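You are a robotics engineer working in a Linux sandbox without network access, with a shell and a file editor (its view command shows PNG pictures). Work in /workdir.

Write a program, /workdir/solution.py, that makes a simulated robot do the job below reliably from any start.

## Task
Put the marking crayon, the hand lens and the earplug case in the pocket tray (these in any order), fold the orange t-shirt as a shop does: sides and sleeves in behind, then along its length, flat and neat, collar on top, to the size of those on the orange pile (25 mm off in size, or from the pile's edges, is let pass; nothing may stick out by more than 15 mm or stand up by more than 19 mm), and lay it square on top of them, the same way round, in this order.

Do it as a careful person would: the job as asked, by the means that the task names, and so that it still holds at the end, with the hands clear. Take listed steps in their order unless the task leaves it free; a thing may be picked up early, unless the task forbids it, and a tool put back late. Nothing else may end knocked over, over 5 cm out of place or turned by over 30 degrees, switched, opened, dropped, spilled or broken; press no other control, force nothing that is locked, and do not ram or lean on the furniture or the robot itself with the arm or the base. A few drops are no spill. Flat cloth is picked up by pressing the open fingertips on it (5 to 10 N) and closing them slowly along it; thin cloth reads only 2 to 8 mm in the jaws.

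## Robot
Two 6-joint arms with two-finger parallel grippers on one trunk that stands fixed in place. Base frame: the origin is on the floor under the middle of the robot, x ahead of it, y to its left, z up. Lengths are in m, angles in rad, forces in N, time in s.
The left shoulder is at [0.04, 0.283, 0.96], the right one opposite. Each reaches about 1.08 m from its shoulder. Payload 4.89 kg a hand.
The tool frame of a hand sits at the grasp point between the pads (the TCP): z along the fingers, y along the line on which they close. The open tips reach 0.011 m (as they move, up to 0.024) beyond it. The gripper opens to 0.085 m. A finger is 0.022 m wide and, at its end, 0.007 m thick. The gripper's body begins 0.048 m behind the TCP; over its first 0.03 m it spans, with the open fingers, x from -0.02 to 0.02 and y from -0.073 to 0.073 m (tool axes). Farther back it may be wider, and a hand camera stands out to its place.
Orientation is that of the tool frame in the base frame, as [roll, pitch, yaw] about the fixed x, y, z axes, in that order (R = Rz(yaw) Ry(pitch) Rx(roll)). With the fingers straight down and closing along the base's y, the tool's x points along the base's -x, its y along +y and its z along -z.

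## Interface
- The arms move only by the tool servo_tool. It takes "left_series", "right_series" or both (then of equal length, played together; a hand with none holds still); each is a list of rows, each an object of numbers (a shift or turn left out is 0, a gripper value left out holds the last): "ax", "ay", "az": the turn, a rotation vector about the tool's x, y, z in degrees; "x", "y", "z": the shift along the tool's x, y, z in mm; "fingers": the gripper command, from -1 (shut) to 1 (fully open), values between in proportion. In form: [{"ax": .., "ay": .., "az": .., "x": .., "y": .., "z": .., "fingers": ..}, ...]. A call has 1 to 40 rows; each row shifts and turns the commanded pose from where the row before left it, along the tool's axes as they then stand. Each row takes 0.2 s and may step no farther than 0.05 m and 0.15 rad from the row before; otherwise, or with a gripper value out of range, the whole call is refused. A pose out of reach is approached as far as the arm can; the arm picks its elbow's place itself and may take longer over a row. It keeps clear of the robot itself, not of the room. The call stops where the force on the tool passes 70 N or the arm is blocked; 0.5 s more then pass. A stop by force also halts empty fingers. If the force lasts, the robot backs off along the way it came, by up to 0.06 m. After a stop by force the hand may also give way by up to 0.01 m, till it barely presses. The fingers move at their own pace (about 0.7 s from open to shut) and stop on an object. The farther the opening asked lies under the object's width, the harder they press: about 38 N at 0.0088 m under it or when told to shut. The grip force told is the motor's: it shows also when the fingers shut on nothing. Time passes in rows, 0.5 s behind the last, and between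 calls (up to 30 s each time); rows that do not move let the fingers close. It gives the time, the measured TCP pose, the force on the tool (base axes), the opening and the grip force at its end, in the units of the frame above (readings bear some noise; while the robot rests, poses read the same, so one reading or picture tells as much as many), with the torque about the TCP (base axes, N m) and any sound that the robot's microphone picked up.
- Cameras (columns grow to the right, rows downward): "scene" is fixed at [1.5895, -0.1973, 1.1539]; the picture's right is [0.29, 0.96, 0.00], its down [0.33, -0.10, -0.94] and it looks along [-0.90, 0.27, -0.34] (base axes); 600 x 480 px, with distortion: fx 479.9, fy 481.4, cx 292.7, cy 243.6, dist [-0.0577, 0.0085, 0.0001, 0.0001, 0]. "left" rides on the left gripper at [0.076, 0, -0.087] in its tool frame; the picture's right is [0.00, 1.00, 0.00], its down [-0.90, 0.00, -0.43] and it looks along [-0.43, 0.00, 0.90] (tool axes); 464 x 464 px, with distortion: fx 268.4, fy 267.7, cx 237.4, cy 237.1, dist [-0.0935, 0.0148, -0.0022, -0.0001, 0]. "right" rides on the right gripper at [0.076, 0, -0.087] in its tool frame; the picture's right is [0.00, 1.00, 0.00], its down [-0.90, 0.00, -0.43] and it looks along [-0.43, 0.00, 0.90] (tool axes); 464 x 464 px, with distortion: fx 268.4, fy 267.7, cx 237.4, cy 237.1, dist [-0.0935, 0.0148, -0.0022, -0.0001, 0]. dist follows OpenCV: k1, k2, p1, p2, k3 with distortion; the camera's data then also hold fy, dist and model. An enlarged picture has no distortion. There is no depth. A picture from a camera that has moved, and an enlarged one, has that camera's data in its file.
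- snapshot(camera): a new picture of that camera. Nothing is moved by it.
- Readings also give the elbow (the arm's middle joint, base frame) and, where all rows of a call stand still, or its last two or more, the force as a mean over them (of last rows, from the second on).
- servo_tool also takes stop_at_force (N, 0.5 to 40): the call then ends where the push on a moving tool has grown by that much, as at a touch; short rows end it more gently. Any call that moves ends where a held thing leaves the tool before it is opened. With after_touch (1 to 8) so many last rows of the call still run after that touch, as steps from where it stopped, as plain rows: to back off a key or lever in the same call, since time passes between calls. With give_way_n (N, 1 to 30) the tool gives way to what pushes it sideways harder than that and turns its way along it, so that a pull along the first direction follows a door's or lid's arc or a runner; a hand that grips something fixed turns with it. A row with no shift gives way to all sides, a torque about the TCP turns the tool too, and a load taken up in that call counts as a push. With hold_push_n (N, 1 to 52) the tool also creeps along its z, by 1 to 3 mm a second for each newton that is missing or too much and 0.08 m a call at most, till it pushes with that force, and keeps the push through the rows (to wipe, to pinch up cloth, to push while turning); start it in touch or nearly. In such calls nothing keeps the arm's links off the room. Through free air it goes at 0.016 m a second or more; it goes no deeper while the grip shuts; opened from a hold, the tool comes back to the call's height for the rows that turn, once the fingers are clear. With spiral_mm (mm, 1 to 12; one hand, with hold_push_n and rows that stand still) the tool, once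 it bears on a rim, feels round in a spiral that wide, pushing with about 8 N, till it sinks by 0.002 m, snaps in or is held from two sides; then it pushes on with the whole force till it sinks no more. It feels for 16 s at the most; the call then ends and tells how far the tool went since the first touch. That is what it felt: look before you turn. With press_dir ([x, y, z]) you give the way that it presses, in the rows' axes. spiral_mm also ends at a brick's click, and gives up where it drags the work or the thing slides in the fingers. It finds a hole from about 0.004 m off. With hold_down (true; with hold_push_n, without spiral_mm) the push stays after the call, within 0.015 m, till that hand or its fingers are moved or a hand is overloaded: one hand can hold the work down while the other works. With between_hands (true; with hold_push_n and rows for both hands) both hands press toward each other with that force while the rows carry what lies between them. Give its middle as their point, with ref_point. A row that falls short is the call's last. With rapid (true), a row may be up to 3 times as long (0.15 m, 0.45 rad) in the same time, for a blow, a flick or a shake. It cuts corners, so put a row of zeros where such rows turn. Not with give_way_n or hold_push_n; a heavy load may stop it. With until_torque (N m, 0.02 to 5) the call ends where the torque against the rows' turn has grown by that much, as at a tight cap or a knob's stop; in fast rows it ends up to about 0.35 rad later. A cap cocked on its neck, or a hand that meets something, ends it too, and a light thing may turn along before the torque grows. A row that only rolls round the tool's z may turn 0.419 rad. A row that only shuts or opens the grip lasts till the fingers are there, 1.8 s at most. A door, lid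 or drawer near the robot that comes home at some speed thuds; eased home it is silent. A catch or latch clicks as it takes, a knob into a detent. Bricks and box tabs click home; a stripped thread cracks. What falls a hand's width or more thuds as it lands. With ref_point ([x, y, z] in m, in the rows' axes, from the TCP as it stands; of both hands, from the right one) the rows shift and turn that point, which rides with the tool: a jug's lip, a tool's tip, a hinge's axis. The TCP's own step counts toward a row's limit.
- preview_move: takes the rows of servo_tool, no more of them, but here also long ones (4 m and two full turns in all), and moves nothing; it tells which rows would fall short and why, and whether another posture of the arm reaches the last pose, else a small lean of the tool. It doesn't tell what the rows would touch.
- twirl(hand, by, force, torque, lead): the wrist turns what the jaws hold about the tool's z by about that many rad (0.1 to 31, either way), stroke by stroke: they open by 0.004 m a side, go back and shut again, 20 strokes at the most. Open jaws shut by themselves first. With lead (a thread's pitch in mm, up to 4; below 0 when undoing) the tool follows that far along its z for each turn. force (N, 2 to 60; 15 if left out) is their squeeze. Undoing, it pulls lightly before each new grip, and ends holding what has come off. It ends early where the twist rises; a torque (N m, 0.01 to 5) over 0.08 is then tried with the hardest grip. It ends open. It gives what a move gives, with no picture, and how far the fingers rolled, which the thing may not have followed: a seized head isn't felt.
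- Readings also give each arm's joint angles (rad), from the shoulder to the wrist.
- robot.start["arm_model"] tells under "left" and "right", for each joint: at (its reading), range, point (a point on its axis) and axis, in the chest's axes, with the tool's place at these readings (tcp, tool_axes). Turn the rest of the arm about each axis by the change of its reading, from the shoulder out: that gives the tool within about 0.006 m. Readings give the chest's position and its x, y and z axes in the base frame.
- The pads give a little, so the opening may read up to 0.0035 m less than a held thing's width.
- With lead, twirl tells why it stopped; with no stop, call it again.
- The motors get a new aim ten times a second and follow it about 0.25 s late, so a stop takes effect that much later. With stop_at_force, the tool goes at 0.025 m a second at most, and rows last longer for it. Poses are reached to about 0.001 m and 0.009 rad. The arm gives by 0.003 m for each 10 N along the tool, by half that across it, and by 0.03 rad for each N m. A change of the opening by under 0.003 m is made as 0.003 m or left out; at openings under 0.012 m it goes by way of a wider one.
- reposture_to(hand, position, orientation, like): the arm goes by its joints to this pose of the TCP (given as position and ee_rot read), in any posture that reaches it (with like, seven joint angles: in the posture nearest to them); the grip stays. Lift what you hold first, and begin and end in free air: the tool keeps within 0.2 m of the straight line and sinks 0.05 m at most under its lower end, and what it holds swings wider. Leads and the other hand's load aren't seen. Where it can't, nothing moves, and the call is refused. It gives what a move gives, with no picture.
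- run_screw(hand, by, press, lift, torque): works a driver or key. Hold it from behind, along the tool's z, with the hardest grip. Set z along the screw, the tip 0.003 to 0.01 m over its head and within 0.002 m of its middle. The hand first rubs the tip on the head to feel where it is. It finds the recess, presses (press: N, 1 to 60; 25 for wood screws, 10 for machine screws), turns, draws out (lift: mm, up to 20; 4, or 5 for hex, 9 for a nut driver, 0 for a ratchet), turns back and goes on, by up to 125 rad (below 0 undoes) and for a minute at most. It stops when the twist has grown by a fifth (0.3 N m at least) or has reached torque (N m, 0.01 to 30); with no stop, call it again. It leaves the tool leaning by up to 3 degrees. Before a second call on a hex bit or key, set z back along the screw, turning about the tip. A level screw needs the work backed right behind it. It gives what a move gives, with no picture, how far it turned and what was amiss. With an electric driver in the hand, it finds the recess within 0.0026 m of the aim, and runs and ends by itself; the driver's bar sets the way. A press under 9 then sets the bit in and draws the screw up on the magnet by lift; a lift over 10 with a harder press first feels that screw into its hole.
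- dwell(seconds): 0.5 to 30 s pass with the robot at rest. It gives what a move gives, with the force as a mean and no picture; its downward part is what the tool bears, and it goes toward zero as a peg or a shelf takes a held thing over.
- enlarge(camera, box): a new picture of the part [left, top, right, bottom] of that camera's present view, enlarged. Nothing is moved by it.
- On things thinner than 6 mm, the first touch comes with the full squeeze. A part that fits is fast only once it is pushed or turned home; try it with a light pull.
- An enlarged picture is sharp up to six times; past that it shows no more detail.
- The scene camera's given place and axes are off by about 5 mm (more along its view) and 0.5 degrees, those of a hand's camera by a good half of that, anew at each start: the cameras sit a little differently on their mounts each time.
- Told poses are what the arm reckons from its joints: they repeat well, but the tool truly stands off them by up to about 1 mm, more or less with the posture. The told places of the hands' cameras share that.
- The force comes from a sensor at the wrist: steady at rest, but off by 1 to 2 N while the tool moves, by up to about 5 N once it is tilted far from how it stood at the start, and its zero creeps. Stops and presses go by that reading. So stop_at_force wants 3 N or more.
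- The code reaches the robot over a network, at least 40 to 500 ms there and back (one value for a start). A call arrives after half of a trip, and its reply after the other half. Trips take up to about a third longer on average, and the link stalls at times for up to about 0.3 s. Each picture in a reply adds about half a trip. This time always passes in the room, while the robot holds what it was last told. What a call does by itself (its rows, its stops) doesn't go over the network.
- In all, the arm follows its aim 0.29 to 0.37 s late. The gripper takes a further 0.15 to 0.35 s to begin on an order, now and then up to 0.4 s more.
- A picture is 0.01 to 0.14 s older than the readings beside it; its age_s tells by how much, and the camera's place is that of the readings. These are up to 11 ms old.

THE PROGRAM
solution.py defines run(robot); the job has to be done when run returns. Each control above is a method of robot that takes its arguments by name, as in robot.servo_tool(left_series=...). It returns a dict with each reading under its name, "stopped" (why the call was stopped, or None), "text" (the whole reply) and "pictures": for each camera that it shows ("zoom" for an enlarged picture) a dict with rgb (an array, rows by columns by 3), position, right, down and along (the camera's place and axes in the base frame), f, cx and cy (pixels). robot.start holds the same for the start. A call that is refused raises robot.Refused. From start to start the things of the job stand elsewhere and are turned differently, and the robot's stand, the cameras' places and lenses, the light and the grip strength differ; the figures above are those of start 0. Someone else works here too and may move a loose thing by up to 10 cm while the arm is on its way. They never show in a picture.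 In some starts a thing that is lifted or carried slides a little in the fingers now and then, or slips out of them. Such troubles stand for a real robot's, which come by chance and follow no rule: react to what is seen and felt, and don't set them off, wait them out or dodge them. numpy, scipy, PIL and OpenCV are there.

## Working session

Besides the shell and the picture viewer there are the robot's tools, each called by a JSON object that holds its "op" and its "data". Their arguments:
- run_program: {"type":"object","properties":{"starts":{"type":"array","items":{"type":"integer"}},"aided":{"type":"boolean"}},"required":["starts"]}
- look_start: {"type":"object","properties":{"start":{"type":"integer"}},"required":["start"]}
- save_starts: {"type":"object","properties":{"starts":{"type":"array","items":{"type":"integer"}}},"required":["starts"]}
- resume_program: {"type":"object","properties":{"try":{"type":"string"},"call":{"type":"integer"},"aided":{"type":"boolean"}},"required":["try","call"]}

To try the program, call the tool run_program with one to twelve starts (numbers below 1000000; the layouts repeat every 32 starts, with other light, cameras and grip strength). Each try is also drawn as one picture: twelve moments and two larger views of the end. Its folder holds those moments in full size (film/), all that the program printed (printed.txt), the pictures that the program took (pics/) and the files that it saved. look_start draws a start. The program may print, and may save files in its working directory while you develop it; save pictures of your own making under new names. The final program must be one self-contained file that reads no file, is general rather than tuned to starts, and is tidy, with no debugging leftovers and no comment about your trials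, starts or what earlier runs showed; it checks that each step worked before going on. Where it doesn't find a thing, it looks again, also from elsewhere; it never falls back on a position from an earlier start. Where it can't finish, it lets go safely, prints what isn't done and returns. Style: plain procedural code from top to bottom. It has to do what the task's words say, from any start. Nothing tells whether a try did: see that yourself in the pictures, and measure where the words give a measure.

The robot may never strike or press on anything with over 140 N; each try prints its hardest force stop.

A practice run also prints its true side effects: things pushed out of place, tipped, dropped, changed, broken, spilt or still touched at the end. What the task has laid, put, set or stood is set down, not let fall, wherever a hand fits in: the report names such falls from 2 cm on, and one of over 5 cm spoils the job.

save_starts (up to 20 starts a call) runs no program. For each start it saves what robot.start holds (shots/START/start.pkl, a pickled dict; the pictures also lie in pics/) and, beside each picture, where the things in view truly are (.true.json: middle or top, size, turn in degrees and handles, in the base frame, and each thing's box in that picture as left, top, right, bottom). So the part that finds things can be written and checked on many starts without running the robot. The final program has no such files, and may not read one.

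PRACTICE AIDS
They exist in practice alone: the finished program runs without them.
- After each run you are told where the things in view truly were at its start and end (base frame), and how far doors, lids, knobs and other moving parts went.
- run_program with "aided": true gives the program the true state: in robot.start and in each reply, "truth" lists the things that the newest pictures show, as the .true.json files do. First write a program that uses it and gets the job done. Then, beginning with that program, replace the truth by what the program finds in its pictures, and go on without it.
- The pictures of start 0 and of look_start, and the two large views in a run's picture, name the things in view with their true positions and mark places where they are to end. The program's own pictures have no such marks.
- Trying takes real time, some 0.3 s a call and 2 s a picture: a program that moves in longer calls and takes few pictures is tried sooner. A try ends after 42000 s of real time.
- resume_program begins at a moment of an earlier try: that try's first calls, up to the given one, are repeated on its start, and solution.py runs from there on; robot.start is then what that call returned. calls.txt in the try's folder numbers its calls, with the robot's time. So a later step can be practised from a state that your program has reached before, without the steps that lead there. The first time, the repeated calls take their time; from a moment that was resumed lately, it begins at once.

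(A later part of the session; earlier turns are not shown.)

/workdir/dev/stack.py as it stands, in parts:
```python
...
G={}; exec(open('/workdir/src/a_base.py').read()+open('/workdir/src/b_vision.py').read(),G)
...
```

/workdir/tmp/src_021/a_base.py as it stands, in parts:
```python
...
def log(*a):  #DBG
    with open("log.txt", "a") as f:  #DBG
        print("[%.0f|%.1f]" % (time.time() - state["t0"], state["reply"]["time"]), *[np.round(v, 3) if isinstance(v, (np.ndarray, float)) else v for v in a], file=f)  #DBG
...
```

View /workdir/tmp/b.png

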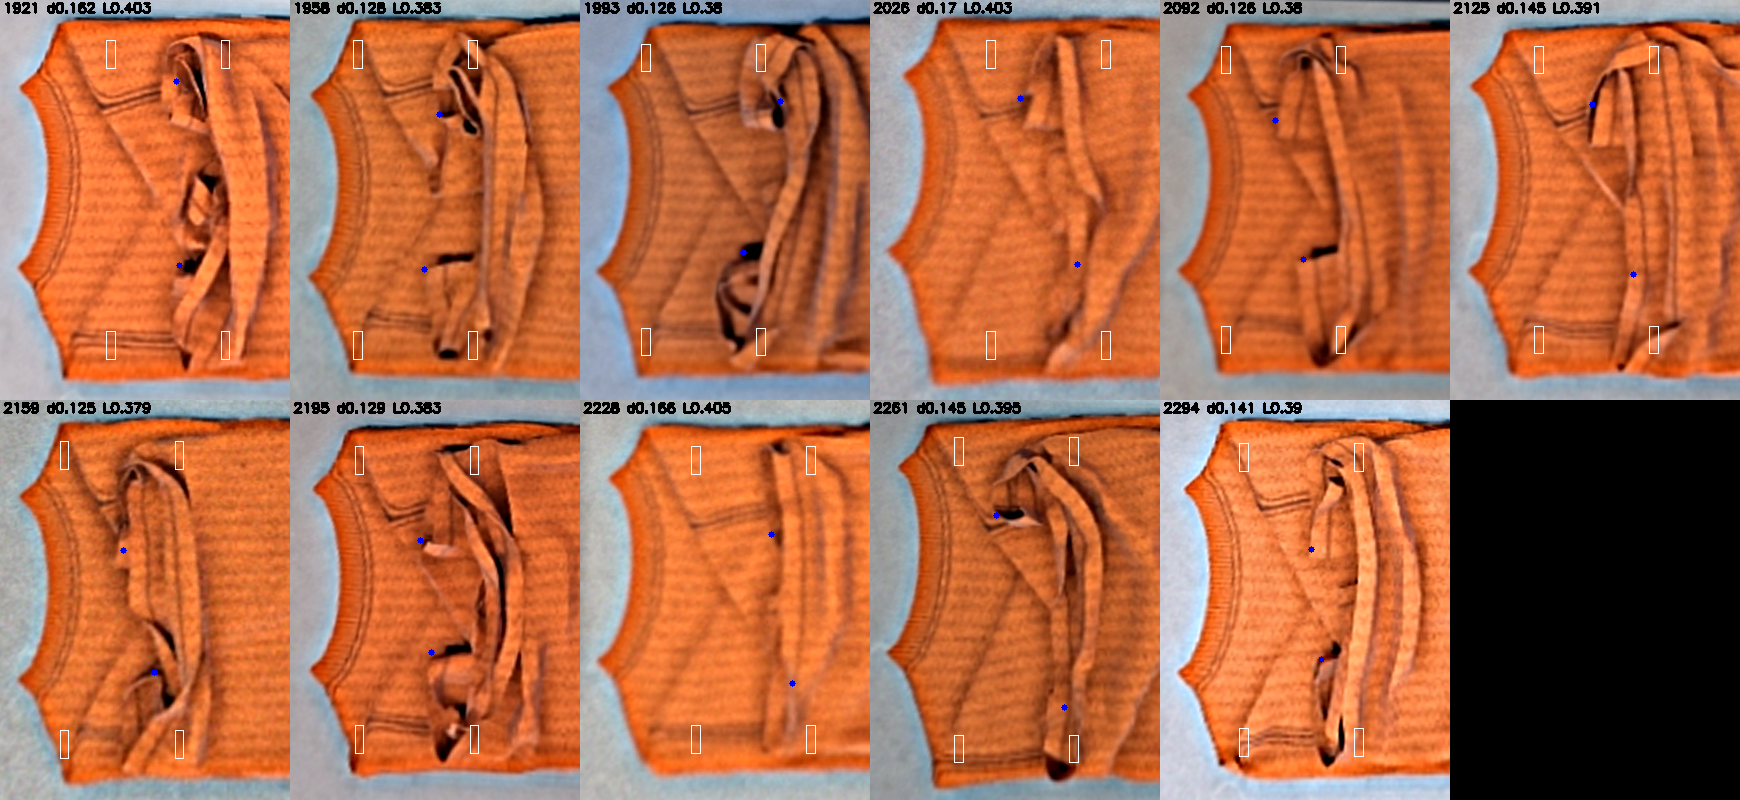

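View /workdir/tmp/c.png

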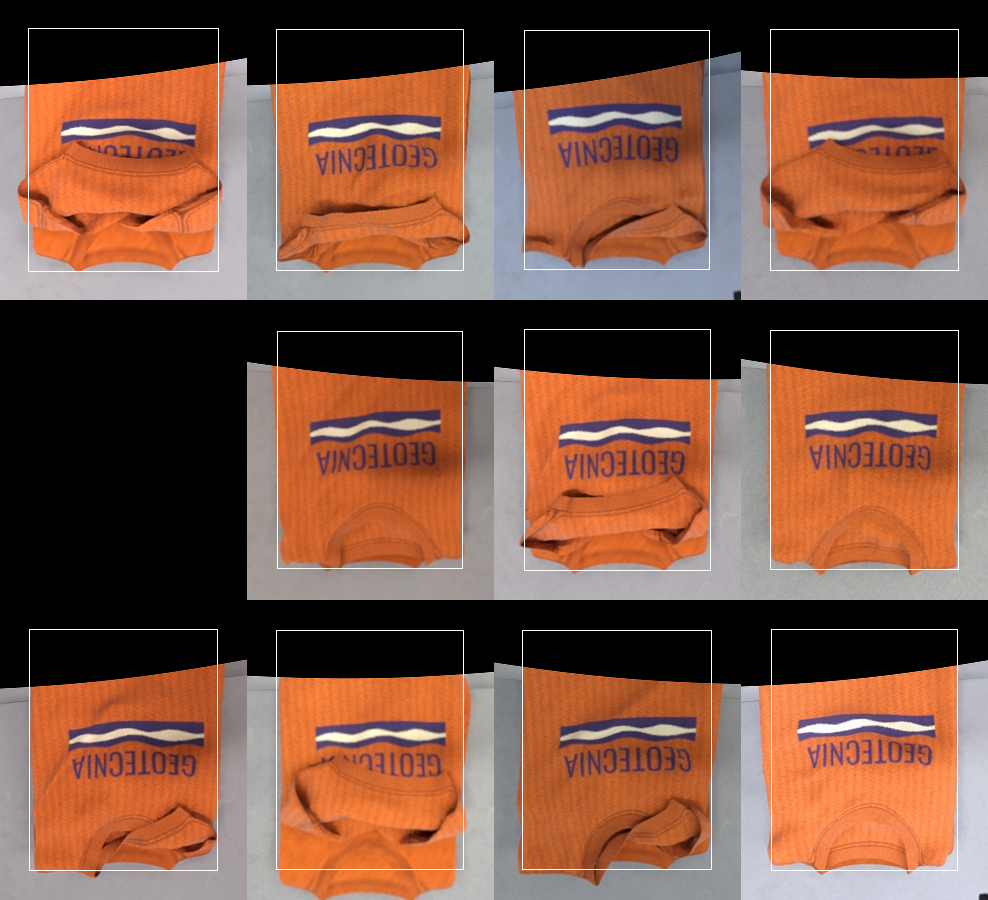

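```bash
cd /workdir && cat > tmp/t30.py <<'EOF'
import glob,pickle,re,numpy as np
for f in sorted(glob.glob('runs/021_start2228/p*.pkl'))[30:52]:
    T=pickle.load(open(f,'rb'))[1] or []
    print(f.split('/')[-1],[(t['centre'],t['yaw']) for t in T if t['name'].startswith('folded')])
T=pickle.load(open(sorted(glob.glob('runs/021_start2159/p*_S3_*.pkl'))[-1],'rb'))[1]
for t in T:
    if 'shirt' in t['name']: print(t)
for r in('019','021'):
  for d in sorted(glob.glob(f'runs/{r}_start*')):
    fs=sorted(glob.glob(d+'/p*_S3_*.pkl'))
    if not fs: continue
    sh=[t for f in fs for t in pickle.load(open(f,'rb'))[1] or [] if t['name']=='orange t-shirt'][-1]
    h=[l for l in open(d+'/log.txt') if '] hang ' in l][-1].split()[3:]
    print(d[-13:],h,sh.get('size'),sh['top_z'])
EOF
python3 tmp/t30.py
```

```text
p031_B_scene.pkl []
p032_Claid_scene.pkl [([0.85, -0.568, 0.749], -92.0), ([0.845, -0.572, 0.769], -89.0)]
p033_C_right.pkl []
p034_C_scene.pkl []
p035_Dlift_scene.pkl []
p036_Dlook_right.pkl []
p037_Dlaid_scene.pkl []
p038_D_right.pkl []
p039_D_scene.pkl []
p040_E_right.pkl []
p041_E_right.pkl []
p042_P_right.pkl []
p043_P_scene.pkl []
p044_Elift_scene.pkl []
p045_Ehang_scene.pkl [([0.699, -0.363, 0.769], -90.0), ([0.705, -0.361, 0.749], -93.0)]
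p046_Elaid_scene.pkl [([0.755, -0.365, 0.769], -92.0), ([0.76, -0.365, 0.749], -94.0)]
p047_S054_right.pkl [([0.755, -0.365, 0.769], -92.0), ([0.76, -0.365, 0.749], -94.0)]
p048_S054_scene.pkl [([0.755, -0.365, 0.769], -92.0), ([0.76, -0.365, 0.749], -94.0)]
p049_S048_right.pkl [([0.755, -0.365, 0.769], -92.0), ([0.76, -0.365, 0.749], -94.0)]
p050_S048_scene.pkl [([0.755, -0.365, 0.769], -92.0), ([0.76, -0.365, 0.749], -94.0)]
p051_S043_right.pkl [([0.755, -0.365, 0.769], -92.0), ([0.76, -0.365, 0.749], -94.0)]
p052_S043_scene.pkl [([0.755, -0.365, 0.769], -92.0), ([0.76, -0.365, 0.749], -94.0)]
{'name': 'orange t-shirt', 'centre': [0.851, -0.587, 0.79], 'corners': [[0.711, -0.744, 0.793], [1.035, -0.709, 0.785], [1.006, -0.437, 0.808], [0.688, -0.461, 0.782]], 'top_z': 0.808, 'own_corners': [[0.985, -0.541, 0.794], [0.973, -0.632, 0.791], [0.906, -0.54, 0.793], [0.924, -0.599, 0.789]], 'lies_open': 0.28, 'neck': [1.024, -0.563, 0.781]}
{'name': 'folded orange t-shirt', 'centre': [0.874, -0.585, 0.769], 'size': [0.286, 0.372, 0.02], 'yaw': -82.0, 'tilt': 0, 'foot_top_z': [0.76, 0.779]}
{'name': 'folded orange t-shirt', 'centre': [0.877, -0.574, 0.749], 'size': [0.286, 0.372, 0.02], 'yaw': -85.0, 'tilt': 0, 'foot_top_z': [0.736, 0.762]}
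019_start1541 ['0.389', '0.14'] None 0.813
019_start1570 ['0.382', '0.122'] None 0.808
019_start1616 ['0.386', '0.14'] None 0.845
019_start1650 ['0.371', '0.108'] None 0.814
019_start1668 ['0.381', '0.125'] None 0.812
019_start1703 ['0.392', '0.125'] None 0.812
019_start1731 ['0.4', '0.138'] None 0.812
019_start1768 ['0.378', '0.116'] None 0.809
019_start1820 ['0.391', '0.12'] None 0.821
019_start1841 ['0.39', '0.14'] None 0.84
019_start1856 ['0.389', '0.132'] None 0.814
019_start1902 ['0.38', '0.126'] None 0.812
021_start1921 ['0.403', '0.162'] None 0.815
021_start1958 ['0.383', '0.128'] None 0.815
021_start1993 ['0.38', '0.126'] None 0.83
021_start2026 ['0.403', '0.17'] None 0.877
021_start2092 ['0.38', '0.126'] None 0.814
021_start2125 ['0.391', '0.145'] None 0.817
021_start2159 ['0.379', '0.125'] None 0.808
021_start2195 ['0.383', '0.129'] None 0.812
021_start2228 ['0.405', '0.166'] None 0.809
021_start2261 ['0.395', '0.145'] None 0.809
021_start2294 ['0.39', '0.141'] None 0.814
```

```bash
cd /workdir && cat > tmp/t31.py <<'EOF'
import glob,pickle,re,numpy as np
for r in('015','019','021'):
  for d in sorted(glob.glob(f'runs/{r}_start*')):
    fs=sorted(glob.glob(d+'/p*.pkl')); k=[i for i,f in enumerate(fs) if '_Elaid_' in f]
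    if not k: continue
    out=[]
    for f in fs[k[-1]-5:k[-1]+4]:
        T=pickle.load(open(f,'rb'))[1] or []
        t=[t for t in T if t['name'].startswith('folded') and t['centre'][2]>.76]
        if t: out.append('%s %d,%d'%(f.split('_')[-2],t[0]['centre'][0]*1000,t[0]['centre'][1]*1000))
    L=open(d+'/log.txt').read().splitlines()
    h=[l for l in L if '] hang ' in l][-1].split()[2:]
    m=[l for l in L if '] stack ' in l]
    print(d[-13:],h,m and re.search(r"\[\s*([-\d.]{5})[\d]*\s*,\s*([-\d.]{6})",m[0]).groups(),out)
EOF
python3 tmp/t31.py; grep -n "" runs/021_start2228/calls.txt | sed -n 205,232p | cut -c1-160; ls runs/021_start2228/film
```

```text
015_start1154 ['0.256', '0.387', '0.131'] ('0.687', '-0.366') ['Ehang 699,-367', 'Elaid 699,-367', 'S1 699,-367']
015_start1187 ['0.252', '0.383', '0.131'] ('0.681', '-0.399') ['Ehang 695,-398', 'Elaid 697,-398', 'S1 697,-398']
015_start1220 ['0.263', '0.38', '0.118'] ('0.736', '-0.393') ['Ehang 742,-391', 'Elaid 743,-391', 'S1 743,-391']
015_start1287 ['0.254', '0.387', '0.133'] ('0.686', '-0.382') ['Ehang 696,-381', 'Elaid 702,-379', 'S1 702,-379']
015_start1321 ['0.254', '0.394', '0.14'] ('0.679', '-0.375') ['Ehang 694,-381', 'Elaid 698,-382', 'S1 699,-382']
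015_start1354 ['0.257', '0.397', '0.14'] ('0.693', '-0.365') ['Ehang 701,-367', 'Elaid 703,-367', 'S1 703,-367']
015_start1387 ['0.262', '0.374', '0.112'] ('0.684', '-0.369') ['Ehang 701,-369', 'Elaid 701,-369', 'S1 701,-369']
015_start1420 ['0.257', '0.396', '0.139'] ('0.690', '-0.373') ['Ehang 701,-375', 'Elaid 701,-375', 'S1 701,-375']
015_start1458 ['0.251', '0.383', '0.132'] ('0.731', '-0.365') ['Ehang 746,-366', 'Elaid 751,-366', 'S1 751,-366']
015_start1532 ['0.257', '0.387', '0.129'] ('0.737', '-0.434') ['Ehang 749,-430', 'Elaid 752,-430', 'S1 752,-429']
019_start1541 ['0.249', '0.389', '0.14'] ('0.680', '-0.370') ['Ehang 686,-372', 'Elaid 691,-373', 'S035 691,-373', 'S035 691,-373', 'S029 691,-373']
019_start1570 ['0.26', '0.382', '0.122'] ('0.681', '-0.355') ['Ehang 691,-355', 'Elaid 695,-355', 'S035 695,-355', 'S035 695,-355', 'S029 695,-355']
019_start1616 ['0.246', '0.386', '0.14'] ('0.687', '-0.378') ['Ehang 696,-382', 'Elaid 700,-382', 'S035 700,-382', 'S035 700,-382', 'S029 700,-382']
019_start1650 ['0.263', '0.371', '0.108'] ('0.735', '-0.369') ['Ehang 748,-366', 'Elaid 754,-366', 'S035 754,-366', 'S035 754,-366', 'S029 754,-366']
019_start1668 ['0.255', '0.381', '0.125'] ('0.730', '-0.386') ['Ehang 752,-384', 'Elaid 756,-384', 'S035 757,-384', 'S035 757,-384', 'S029 757,-384']
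019_start1703 ['0.266', '0.392', '0.125'] ('0.687', '-0.380') ['Ehang 694,-379', 'Elaid 698,-378', 'S035 698,-378', 'S035 698,-378', 'S029 698,-378']
019_start1731 ['0.262', '0.4', '0.138'] ('0.684', '-0.415') ['Ehang 694,-424', 'Elaid 699,-425', 'S035 699,-425', 'S035 699,-425', 'S029 699,-425']
019_start1768 ['0.262', '0.378', '0.116'] ('0.690', '-0.361') ['Ehang 699,-361', 'Elaid 703,-360', 'S035 703,-360', 'S035 703,-360', 'S029 703,-360']
019_start1820 ['0.271', '0.391', '0.12'] ('0.738', '-0.426') ['Ehang 749,-425', 'Elaid 749,-425', 'S035 749,-425', 'S035 749,-425', 'S029 749,-425']
019_start1841 ['0.25', '0.39', '0.14'] ('0.736', '-0.389') ['Ehang 749,-392', 'Elaid 754,-392', 'S035 754,-392', 'S035 754,-392', 'S029 754,-392']
019_start1856 ['0.258', '0.389', '0.132'] ('0.703', '-0.377') ['Ehang 712,-377', 'Elaid 717,-376', 'S035 717,-376', 'S035 717,-376', 'S029 717,-376']
019_start1902 ['0.254', '0.38', '0.126'] ('0.682', '-0.348') ['Ehang 685,-347', 'Elaid 690,-346', 'S035 690,-346', 'S035 690,-346', 'S029 690,-346']
021_start1921 ['0.241', '0.403', '0.162'] ('0.686', '-0.380') ['Ehang 696,-382', 'Elaid 702,-383', 'S054 702,-383', 'S054 702,-383', 'S048 702,-383']
021_start1958 ['0.255', '0.383', '0.128'] ('0.735', '-0.359') ['Ehang 746,-365', 'Elaid 753,-365', 'S054 753,-365', 'S054 753,-365', 'S048 753,-365']
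021_start1993 ['0.254', '0.38', '0.126'] ('0.686', '-0.367') ['Ehang 695,-365', 'Elaid 695,-365', 'S054 695,-365', 'S054 695,-365', 'S048 695,-365']
021_start2026 ['0.233', '0.403', '0.17'] ('0.681', '-0.370') ['Ehang 694,-368', 'Elaid 697,-367', 'S054 697,-367', 'S054 697,-367', 'S048 697,-367']
021_start2092 ['0.254', '0.38', '0.126'] ('0.705', '-0.364') ['Ehang 718,-365', 'Elaid 723,-364', 'S054 723,-364', 'S054 723,-364']
021_start2125 ['0.246', '0.391', '0.145'] ('0.694', '-0.346') ['Ehang 701,-345', 'Elaid 710,-344', 'S054 710,-344', 'S054 710,-344', 'S048 710,-344']
021_start2159 ['0.254', '0.379', '0.125'] ('0.704', '-0.359') ['Ehang 715,-356', 'Elaid 718,-356', 'S054 720,-356', 'S054 720,-356']
021_start2195 ['0.254', '0.383', '0.129'] ('0.686', '-0.406') ['Ehang 695,-409', 'Elaid 702,-410', 'S054 702,-410', 'S054 702,-410', 'S048 702,-410']
021_start2228 ['0.239', '0.405', '0.166'] ('0.687', '-0.361') ['Ehang 699,-363', 'Elaid 755,-365', 'S054 755,-365', 'S054 755,-365', 'S048 755,-365']
021_start2261 ['0.249', '0.395', '0.145'] ('0.681', '-0.447') ['Ehang 692,-444', 'Elaid 698,-444', 'S054 698,-444', 'S054 698,-444', 'S048 698,-444']
021_start2294 ['0.249', '0.39', '0.141'] ('0.681', '-0.363') ['Ehang 696,-362', 'Elaid 704,-363', 'S054 706,-364', 'S054 706,-364']
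205:205 376.8 s servo_tool
206:206 378.7 s servo_tool
207:207 383.1 s servo_tool
208:208 384.5 s servo_tool
209:209 384.6 s snapshot
210:210 384.8 s snapshot
211:211 390.5 s servo_tool
212:212 392.1 s servo_tool
213:213 392.2 s snapshot
214:214 392.4 s snapshot
215:215 398.1 s servo_tool
216:216 399.6 s servo_tool
217:217 399.7 s snapshot
218:218 400.0 s snapshot
219:219 405.6 s servo_tool
220:220 408.6 s servo_tool
221:221 408.7 s snapshot
222:222 409.1 s snapshot
223:223 411.4 s servo_tool
224:224 411.5 s snapshot
225:225 413.8 s servo_tool
226:226 413.9 s snapshot
227:227 414.1 s snapshot
228:228 416.3 s servo_tool
229:229 416.5 s snapshot
230:230 418.4 s servo_tool
231:231 420.2 s servo_tool
232:232 422.4 s servo_tool
00_0s.png
01_35s.png
02_76s.png
03_127s.png
04_179s.png
05_228s.png
06_280s.png
07_330s.png
08_392s.png
09_437s.png
10_506s.png
11_562s.png
```

```bash
cd /workdir && cat > tmp/t32.py <<'EOF'
import glob,pickle,re,numpy as np
for r in('014','015','019','021'):
  for d in sorted(glob.glob(f'runs/{r}_start*')):
    last={}; out=[]
    for f in sorted(glob.glob(d+'/p*.pkl')):
        tag=f.split('_')[-2]
        T=pickle.load(open(f,'rb'))[1] or []
        for t in T:
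            n=t['name']
            if 'centre' not in t or (n.startswith('folded') and t['centre'][2]<.76): continue
            c=np.array(t['centre'])
            if n in last and np.linalg.norm(c-last[n])>.015 and tag in('','I','H') and c[2]<.775 and (c[1]<.1 or 'tray' in n):
                out.append('%s:%s %s'%(f.split('/')[-1][1:4]+tag,n[:6],np.round((c-last[n])[:2]*1000).astype(int).tolist()))
            last[n]=c
    print(d[-13:],out)
EOF
python3 tmp/t32.py
```

```text
014_start1006 []
014_start1052 []
014_start1085 ['010I:earplu [-209, 41]', '016I:hand l [8, -48]', '019I:hand l [-226, 28]', '022I:hand l [51, 57]']
014_start1098 ['014I:hand l [-359, -17]']
014_start1141 ['008I:markin [-68, 51]', '015I:earplu [-252, -50]', '022I:hand l [-332, 28]']
/014_start768 ['010I:earplu [-185, 15]', '017I:hand l [-368, -21]', '024H:pocket [-22, 85]']
/014_start803 ['006I:markin [-39, 106]', '018I:earplu [-154, 129]', '025I:hand l [-287, 20]']
/014_start838 ['008I:markin [-36, 96]', '015I:earplu [-137, 109]', '022I:hand l [-268, 68]']
/014_start865 ['008I:markin [-122, 5]', '015I:earplu [-268, -67]', '021I:hand l [-39, -15]', '024I:hand l [-407, -70]']
/014_start904 ['008I:markin [-73, 168]', '015I:earplu [-237, 222]', '022I:hand l [-328, 198]']
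/014_start945 ['008I:markin [-179, 142]', '015I:earplu [-280, 129]', '022I:hand l [-395, 136]']
/014_start965 []
015_start1154 ['010I:earplu [-167, -3]']
015_start1187 ['006I:markin [-36, 96]', '018I:earplu [-151, 119]', '030I:hand l [-282, 8]']
015_start1220 ['008I:markin [-92, 173]', '015I:earplu [-273, 113]', '022I:hand l [-278, 211]']
015_start1253 []
015_start1287 ['006I:markin [-58, 91]', '013I:earplu [-242, 140]', '020I:hand l [-246, 72]']
015_start1321 ['006I:markin [-62, 25]', '013I:earplu [-253, 59]', '020I:hand l [-303, -4]', '028H:pocket [-34, 76]']
015_start1354 ['014I:hand l [-366, -22]']
015_start1387 ['006I:markin [-74, 109]', '013I:earplu [-197, 109]', '020I:hand l [89, -40]', '023I:hand l [-393, 119]']
015_start1420 ['019I:hand l [-321, 24]']
015_start1458 ['006I:markin [-56, 178]', '009I:markin [15, 69]', '016I:earplu [-159, 211]', '023I:hand l [-294, 206]']
015_start1488 ['006I:markin [-91, 141]', '013I:earplu [-232, 160]', '020I:hand l [-313, 103]']
015_start1532 ['015I:earplu [-58, -4]']
019_start1541 ['018I:hand l [16, -71]', '021I:hand l [-174, -30]']
019_start1570 ['010I:earplu [-172, -6]', '017I:hand l [-282, -115]']
019_start1616 ['006I:markin [-89, 140]', '013I:earplu [-229, 159]', '020I:hand l [-308, 100]']
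019_start1650 ['006I:markin [-50, 184]', '013I:earplu [-155, 217]', '020I:hand l [-291, 213]']
019_start1668 ['008I:markin [-92, 142]', '015I:earplu [-275, 87]', '022I:hand l [-274, 179]']
019_start1703 ['006I:markin [-56, 90]', '013I:earplu [-89, 12]', '016I:earplu [-154, 127]', '023I:hand l [-244, 64]']
019_start1731 ['006I:markin [-38, 124]', '009I:markin [0, 72]', '016I:earplu [-154, 148]', '023I:hand l [-287, 41]']
019_start1768 ['008I:markin [-66, 172]', '015I:earplu [-231, 226]', '022I:hand l [-318, 198]']
019_start1820 []
019_start1841 ['011I:earplu [-273, 131]', '023I:markin [-8, -48]', '026I:markin [-165, 194]', '035I:hand l [-395, 138]']
019_start1856 ['010I:earplu [-189, 15]', '017I:hand l [-366, -28]', '024H:pocket [-27, 102]']
019_start1902 []
021_start1921 ['008I:markin [-127, 5]', '015I:earplu [-284, -61]', '021I:hand l [-39, -16]', '024I:hand l [-415, -67]', '031H:pocket [-9, 54]']
021_start1958 ['008I:markin [-34, 102]', '015I:earplu [-137, 116]', '022I:hand l [-82, -42]', '025I:hand l [-186, 119]']
021_start1993 ['006I:markin [-54, 34]', '013I:earplu [-245, 68]', '020I:hand l [-299, 9]', '027H:pocket [-32, 70]']
021_start2026 ['010I:earplu [-46, -61]', '017I:hand l [-360, -24]']
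021_start2059 ['006I:markin [-77, 118]', '013I:earplu [-199, 121]', '020I:hand l [-308, 91]']
021_start2092 ['019I:hand l [-315, 21]']
021_start2125 ['012I:earplu [-260, -4]', '019I:hand l [-390, -33]']
021_start2159 ['010I:earplu [-64, 100]', '017I:hand l [-288, 75]', '024H:pocket [-9, 64]']
021_start2195 ['010I:earplu [-282, 60]', '017I:hand l [-299, 163]']
021_start2228 ['010I:earplu [-127, 59]', '017I:hand l [-318, 66]']
021_start2261 ['008I:markin [-71, 50]', '023I:earplu [-257, -49]', '030I:hand l [-335, 28]']
021_start2294 ['010I:earplu [-222, -34]', '013I:earplu [-16, 91]', '020I:hand l [-344, -113]']
```

```bash
cd /workdir && python3 - <<'EOF'
import sys,glob,pickle,cv2,numpy as np
sys.path.insert(0,'dev')
from stack import G
rows=[]
for s in (2228,2294,2159):
    row=[]
    for tag in('Ehang','Elaid','S054'):
        pic=pickle.load(open(sorted(glob.glob(f'runs/021_start{s}/p*_{tag}_scene.pkl'))[-1],'rb'))[0]
        u,v=G['project'](pic,[.68,-.36,.86])[:2]
        a=cv2.getRectSubPix(np.ascontiguousarray(pic['rgb'][...,::-1]),(300,260),(float(u),float(v)))
        row.append(cv2.resize(a,(480,416),interpolation=cv2.INTER_CUBIC))
    rows.append(np.hstack(row))
cv2.imwrite('tmp/a.png',np.vstack(rows))
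EOF
```

```text
(no output)
```

View /workdir/tmp/a.png

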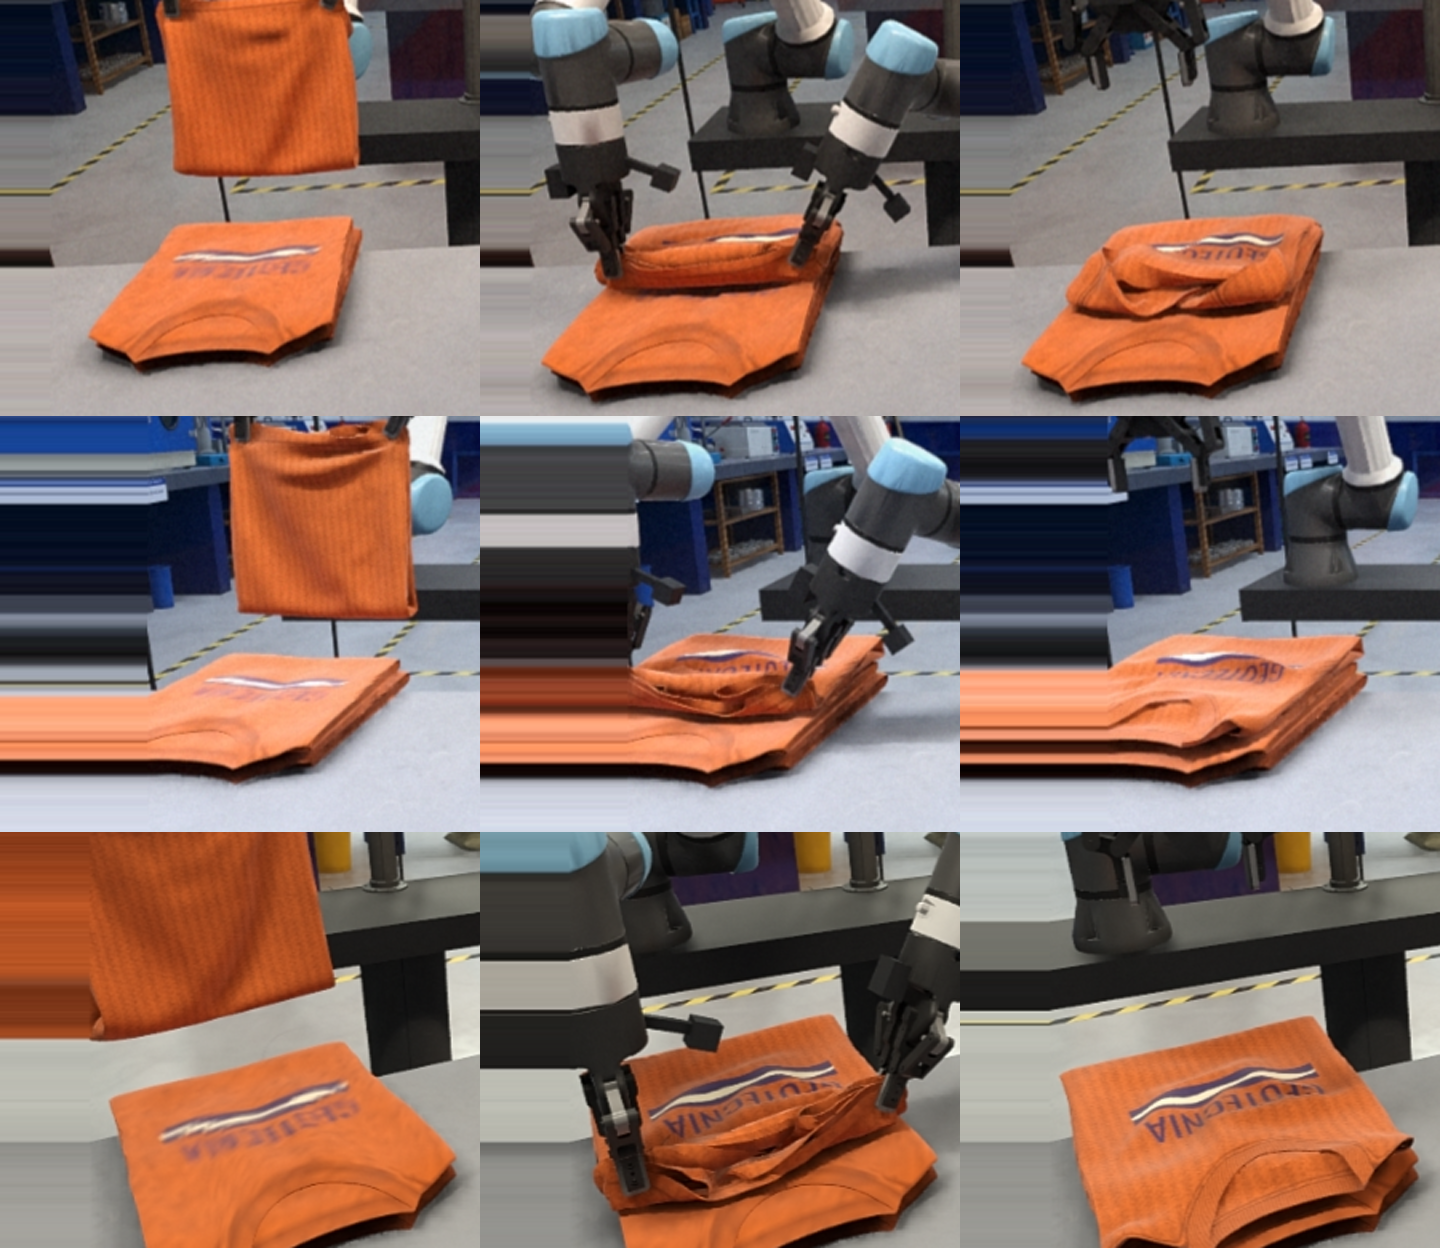

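```bash
cd /workdir && cat > tmp/t33.py <<'EOF'
import glob,pickle,re,numpy as np,ast
R=[]
for r,add in(('015',.02),('019',.02),('021',.031)):
  for d in sorted(glob.glob(f'runs/{r}_start*')):
    L=open(d+'/log.txt').read().splitlines()
    hs=[l for l in L if '] hang ' in l]
    if not hs: continue
    pl=[l for l in L if '] places ' in l][0]; plen=float(re.findall(r"'length': ([\d.]+)",pl)[1])
    k=max(i for i,l in enumerate(L) if 'STEP 3' in l); sl=float(re.search(r"'length': ([\d.]+)",L[k+1]).group(1))
    dl=[l for l in L[k:] if '] Dlaid' in l][0]; g=[float(x) for x in re.findall(r' g([\d.]+)/',dl)]
    hands=[float(x) for x in re.findall(r'[lr] \[\s*[-\d.]+\s+([-\d.]+)',dl)]
    neck=ast.literal_eval(re.findall(r'\[[-\d., ]+\]',dl)[-1])
    st=[l for l in L[k:] if '] strip {' in l and '0.6' not in re.search(r"'length': ([\d.]+)",l).group(1)[:3] and '0.7' not in re.search(r"'length': ([\d.]+)",l).group(1)[:3]][-1]
    s=ast.literal_eval(st[st.index('{'):st.index('}')+1])
    ln=s['length']; tips=s['centre'][1]-ln/2
    cl=[l for l in L[k:] if '] collar' in l][0].split(); cy=float(cl[3])+float(re.findall(r'[-\d.]+',' '.join(cl[6:]))[-1])
    print(d[-13:],'target %.3f L %.3f d %+.0f strip %.3f gaps %s hand-tips %.3f collarmeas-tips %+.0f neck-tips %+.0f free %.3f'%(plen+add,ln,(ln-plen-add)*1e3,sl,g,np.mean(hands)-tips,(cy-tips)*1e3,(neck[1]-tips)*1e3,2*ln-(np.mean(hands)-tips)))
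    R.append((r,plen+add,ln,sl,np.mean(g),np.mean(hands)-tips,cy-tips,plen))
A=np.array([x[1:] for x in R if x[0]!='015'])
for cols,name in(([2],'strip'),([3],'gap'),([2,3],'both'),([2,3,0],'+target')):
    X=np.c_[A[:,cols],np.ones(len(A))]; y=A[:,1]-A[:,0]; c=np.linalg.lstsq(X,y,rcond=None)[0]; print(name,c,'sd',y.std(),(y-X@c).std())
print('pile len',A[:,6].mean(),A[:,6].std(), np.corrcoef(A[:,6],A[:,2])[0,1])
EOF
python3 tmp/t33.py; diff tmp/src_015/d_cloth.py src/d_cloth.py | grep -n -e 'end' -e 'length' | head -20
```

```text
015_start1154 target 0.379 L 0.387 d +8 strip 0.687 gaps [5.9, 3.7] hand-tips 0.149 collarmeas-tips +12 neck-tips +18 free 0.625
015_start1187 target 0.380 L 0.383 d +3 strip 0.679 gaps [4.1, 6.1] hand-tips 0.154 collarmeas-tips +8 neck-tips +22 free 0.612
015_start1220 target 0.384 L 0.380 d -4 strip 0.687 gaps [6.8, 4.7] hand-tips 0.140 collarmeas-tips -9 neck-tips +20 free 0.621
015_start1287 target 0.381 L 0.387 d +6 strip 0.685 gaps [3.2, 2.9] hand-tips 0.142 collarmeas-tips -1 neck-tips +18 free 0.632
015_start1321 target 0.382 L 0.394 d +12 strip 0.689 gaps [6.1, 5.7] hand-tips 0.145 collarmeas-tips +4 neck-tips +17 free 0.643
015_start1354 target 0.387 L 0.397 d +10 strip 0.695 gaps [3.2, 6.4] hand-tips 0.147 collarmeas-tips +3 neck-tips +20 free 0.647
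015_start1387 target 0.376 L 0.374 d -2 strip 0.680 gaps [4.1, 6.0] hand-tips 0.143 collarmeas-tips +6 neck-tips +18 free 0.605
015_start1420 target 0.384 L 0.396 d +12 strip 0.697 gaps [2.7, 2.7] hand-tips 0.145 collarmeas-tips +8 neck-tips +23 free 0.647
015_start1458 target 0.378 L 0.383 d +5 strip 0.678 gaps [5.2, 4.7] hand-tips 0.153 collarmeas-tips +8 neck-tips +19 free 0.613
015_start1532 target 0.383 L 0.387 d +4 strip 0.688 gaps [4.0, 6.8] hand-tips 0.149 collarmeas-tips +5 neck-tips +25 free 0.625
019_start1541 target 0.380 L 0.389 d +9 strip 0.676 gaps [4.1, 4.3] hand-tips 0.153 collarmeas-tips +4 neck-tips +12 free 0.625
019_start1570 target 0.380 L 0.382 d +2 strip 0.686 gaps [7.6, 4.4] hand-tips 0.146 collarmeas-tips +8 neck-tips +20 free 0.618
019_start1616 target 0.380 L 0.386 d +6 strip 0.675 gaps [5.6, 4.8] hand-tips 0.157 collarmeas-tips +8 neck-tips +15 free 0.615
019_start1650 target 0.376 L 0.371 d -5 strip 0.685 gaps [5.3, 4.8] hand-tips 0.138 collarmeas-tips +5 neck-tips +17 free 0.604
019_start1668 target 0.375 L 0.381 d +6 strip 0.680 gaps [4.7, 6.0] hand-tips 0.146 collarmeas-tips +9 neck-tips +23 free 0.616
019_start1703 target 0.386 L 0.392 d +6 strip 0.702 gaps [3.2, 3.2] hand-tips 0.138 collarmeas-tips +2 neck-tips +21 free 0.647
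019_start1731 target 0.383 L 0.400 d +17 strip 0.705 gaps [2.9, 2.9] hand-tips 0.136 collarmeas-tips +7 neck-tips +15 free 0.664
019_start1768 target 0.380 L 0.378 d -2 strip 0.684 gaps [4.8, 4.4] hand-tips 0.144 collarmeas-tips +3 neck-tips +18 free 0.612
019_start1820 target 0.385 L 0.391 d +6 strip 0.706 gaps [3.2, 3.6] hand-tips 0.138 collarmeas-tips +9 neck-tips +19 free 0.644
019_start1841 target 0.384 L 0.390 d +6 strip 0.684 gaps [3.6, 4.8] hand-tips 0.151 collarmeas-tips +1 neck-tips +15 free 0.629
019_start1856 target 0.381 L 0.389 d +8 strip 0.691 gaps [5.0, 3.6] hand-tips 0.144 collarmeas-tips +8 neck-tips +19 free 0.634
019_start1902 target 0.385 L 0.380 d -5 strip 0.678 gaps [3.6, 7.3] hand-tips 0.147 collarmeas-tips -10 neck-tips +21 free 0.613
021_start1921 target 0.397 L 0.403 d +6 strip 0.697 gaps [3.3, 2.6] hand-tips 0.165 collarmeas-tips +3 neck-tips +19 free 0.642
021_start1958 target 0.394 L 0.383 d -11 strip 0.687 gaps [4.4, 3.6] hand-tips 0.168 collarmeas-tips +0 neck-tips +15 free 0.598
021_start1993 target 0.394 L 0.380 d -14 strip 0.679 gaps [6.1, 4.0] hand-tips 0.178 collarmeas-tips +6 neck-tips +23 free 0.582
021_start2026 target 0.394 L 0.403 d +9 strip 0.679 gaps [3.6, 4.8] hand-tips 0.177 collarmeas-tips +5 neck-tips +25 free 0.629
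021_start2092 target 0.388 L 0.380 d -8 strip 0.678 gaps [6.5, 5.9] hand-tips 0.169 collarmeas-tips +7 neck-tips +17 free 0.592
021_start2125 target 0.393 L 0.391 d -2 strip 0.683 gaps [3.2, 4.6] hand-tips 0.169 collarmeas-tips +2 neck-tips +18 free 0.613
021_start2159 target 0.396 L 0.379 d -17 strip 0.687 gaps [4.9, 5.3] hand-tips 0.173 collarmeas-tips +3 neck-tips +23 free 0.585
021_start2195 target 0.397 L 0.383 d -14 strip 0.682 gaps [4.7, 3.6] hand-tips 0.180 collarmeas-tips +4 neck-tips +19 free 0.586
021_start2228 target 0.389 L 0.405 d +16 strip 0.699 gaps [3.3, 3.3] hand-tips 0.154 collarmeas-tips +9 neck-tips +20 free 0.656
021_start2261 target 0.398 L 0.395 d -3 strip 0.699 gaps [3.2, 4.0] hand-tips 0.165 collarmeas-tips +2 neck-tips +21 free 0.625
021_start2294 target 0.393 L 0.390 d -3 strip 0.688 gaps [4.7, 3.6] hand-tips 0.168 collarmeas-tips +5 neck-tips +21 free 0.613
strip [ 0.37934855 -0.26005302] sd 0.009080285800504892 0.008370572473047462
gap [-0.00455602  0.02060579] sd 0.009080285800504892 0.008075347992205792
both [ 0.10406705 -0.00376825 -0.05436949] sd 0.009080285800504892 0.008049509669588183
+target [-0.03824132 -0.00725767 -0.87664313  0.39809436] sd 0.009080285800504892 0.00566680904825678
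pile len 0.3619008271590523 0.0032919873806797196 0.4137256170171839
34:<     shift = min(pile_side() + room - hem, state["pile"]["centre"][1] - state["ends"][0] - 0.075)
36:>     shift = min(pile_side() + room - hem, state["pile"]["centre"][1] - state["ends"][0] - 0.065)
59:<     length, way, gap, inset = state["size"][0] + 0.02, strip["heading"], 0.055, 0.018
61:>     length, way, gap, inset = state["size"][0] + 0.021, strip["heading"], 0.055, 0.018
63:<     carry(hold, [at(end + 0.04, 0.075, 0, aside), at(end, V["dh"], 0, aside)], 0.03)
65:>     carry(hold, [at(end + 0.04, 0.075, 0, aside), at(end, 0.018, 0, aside)], 0.03)
71:<     depth = np.clip(2 * length - state["strip_length"] + 0.044, 0.108, 0.14)
73:>     depth = np.clip(2 * length - (state["strip_length"] + SHIRT_LENGTH) / 2 + 0.05, 0.125, 0.17)
```

```bash
cd /workdir && cat dev/stack.py; python3 dev/stack.py 021 tmp/a.png 1921,1958,2092,2125,2159,2195,2261,2294 S3
```

```text
"""python3 dev/stack.py RUN out.png starts tag : ortho + stereo height map of the stack, pile outline drawn"""
import sys,glob,pickle,re,cv2,numpy as np
G={}; exec(open('/workdir/src/a_base.py').read()+open('/workdir/src/b_vision.py').read(),G)
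def warp(pic,X,Y,z):
    u,v,r,d=G['project'](pic,np.stack([X,Y,np.full_like(X,z)],-1))
    ok=(u>1)&(u<462)&(v>1)&(v<462)&((d<0.125)|((np.abs(r)<0.24)&(d<0.5)))
    return cv2.remap(pic['rgb'],np.float32(u),np.float32(v),cv2.INTER_CUBIC),ok
def height(p,q,X,Y,zs):
    C=[]
    for z in zs:
        (a,oa),(b,ob)=warp(p,X,Y,z),warp(q,X,Y,z)
        a,b=[np.log(i.astype(np.float32).sum(2)+10) for i in (a,b)]
        a,b=[cv2.GaussianBlur(i,(0,0),.8)-cv2.GaussianBlur(i,(0,0),4) for i in (a,b)]
        f=lambda i:cv2.GaussianBlur(i,(0,0),5)
        c=f(a*b)/np.sqrt(f(a*a)*f(b*b)+1e-10)
        C.append(cv2.GaussianBlur(c,(0,0),3)*(oa&ob))
    C=np.array(C); return np.array(zs)[C.argmax(0)],C.max(0)
if __name__=='__main__':
    run,out,starts,tag=sys.argv[1:5]; cells=[]
    for s in starts.split(','):
        d=f'/workdir/runs/{run}_start{s}'; L=open(d+'/log.txt').read()
        l=[l for l in L.splitlines() if '] stack ' in l][0]
        if tag in('S2','S3'): l=[x for x in L.splitlines() if '] pile {' in x][-1]
        m=re.search(r"\[\s*([-\d.]+)\s*,\s*([-\d.]+)\s*\]\), 'length': ([\d.]+), 'width': ([\d.]+), 'heading': ([-\d.]+)",l)
        cx,cy,ln,w,h=map(float,m.groups()); res=.001
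        A,B=np.meshgrid(np.arange(-.225,.225,res),np.arange(-.185,.185,res),indexing='ij')
        P=np.array([cx,cy])+G['turned'](np.stack([A,B],-1),h); X,Y=P[...,0],P[...,1]
        fs=sorted(glob.glob(f'{d}/p*_{tag}_right.pkl'))
        if len(fs)<2: continue
        p,q=[pickle.load(open(f,'rb'))[0] for f in fs[:2]]
        Z,C=height(p,q,X,Y,np.arange(.77,.845,.002))
        (a,_),(b,_)=warp(p,X,Y,.795),warp(q,X,Y,.795); im=np.where((B<0)[...,None],a,b)[...,::-1].copy()
        hm=cv2.applyColorMap(np.uint8(np.clip((Z-.779)/.05,0,1)*255),cv2.COLORMAP_JET); hm[C<.35]=0
        for i in (im,hm):
            cv2.rectangle(i,(int(185-w*500),int(225-ln*500)),(int(185+w*500),int(225+ln*500)),(255,255,255),1)
        ins=(np.abs(A)<.15)&(np.abs(B)<.12)&(C>.4)
        cv2.putText(im,f'{s} {tag}',(3,14),0,.5,(0,0,0),2); cv2.putText(hm,'med %.0f p90 %.0f'%tuple((np.percentile(Z[ins],[50,90])-.779)*1000),(3,14),0,.5,(255,255,255),1)
        cells.append(np.vstack([im,hm]))
    cv2.imwrite(out,np.hstack(cells))
```

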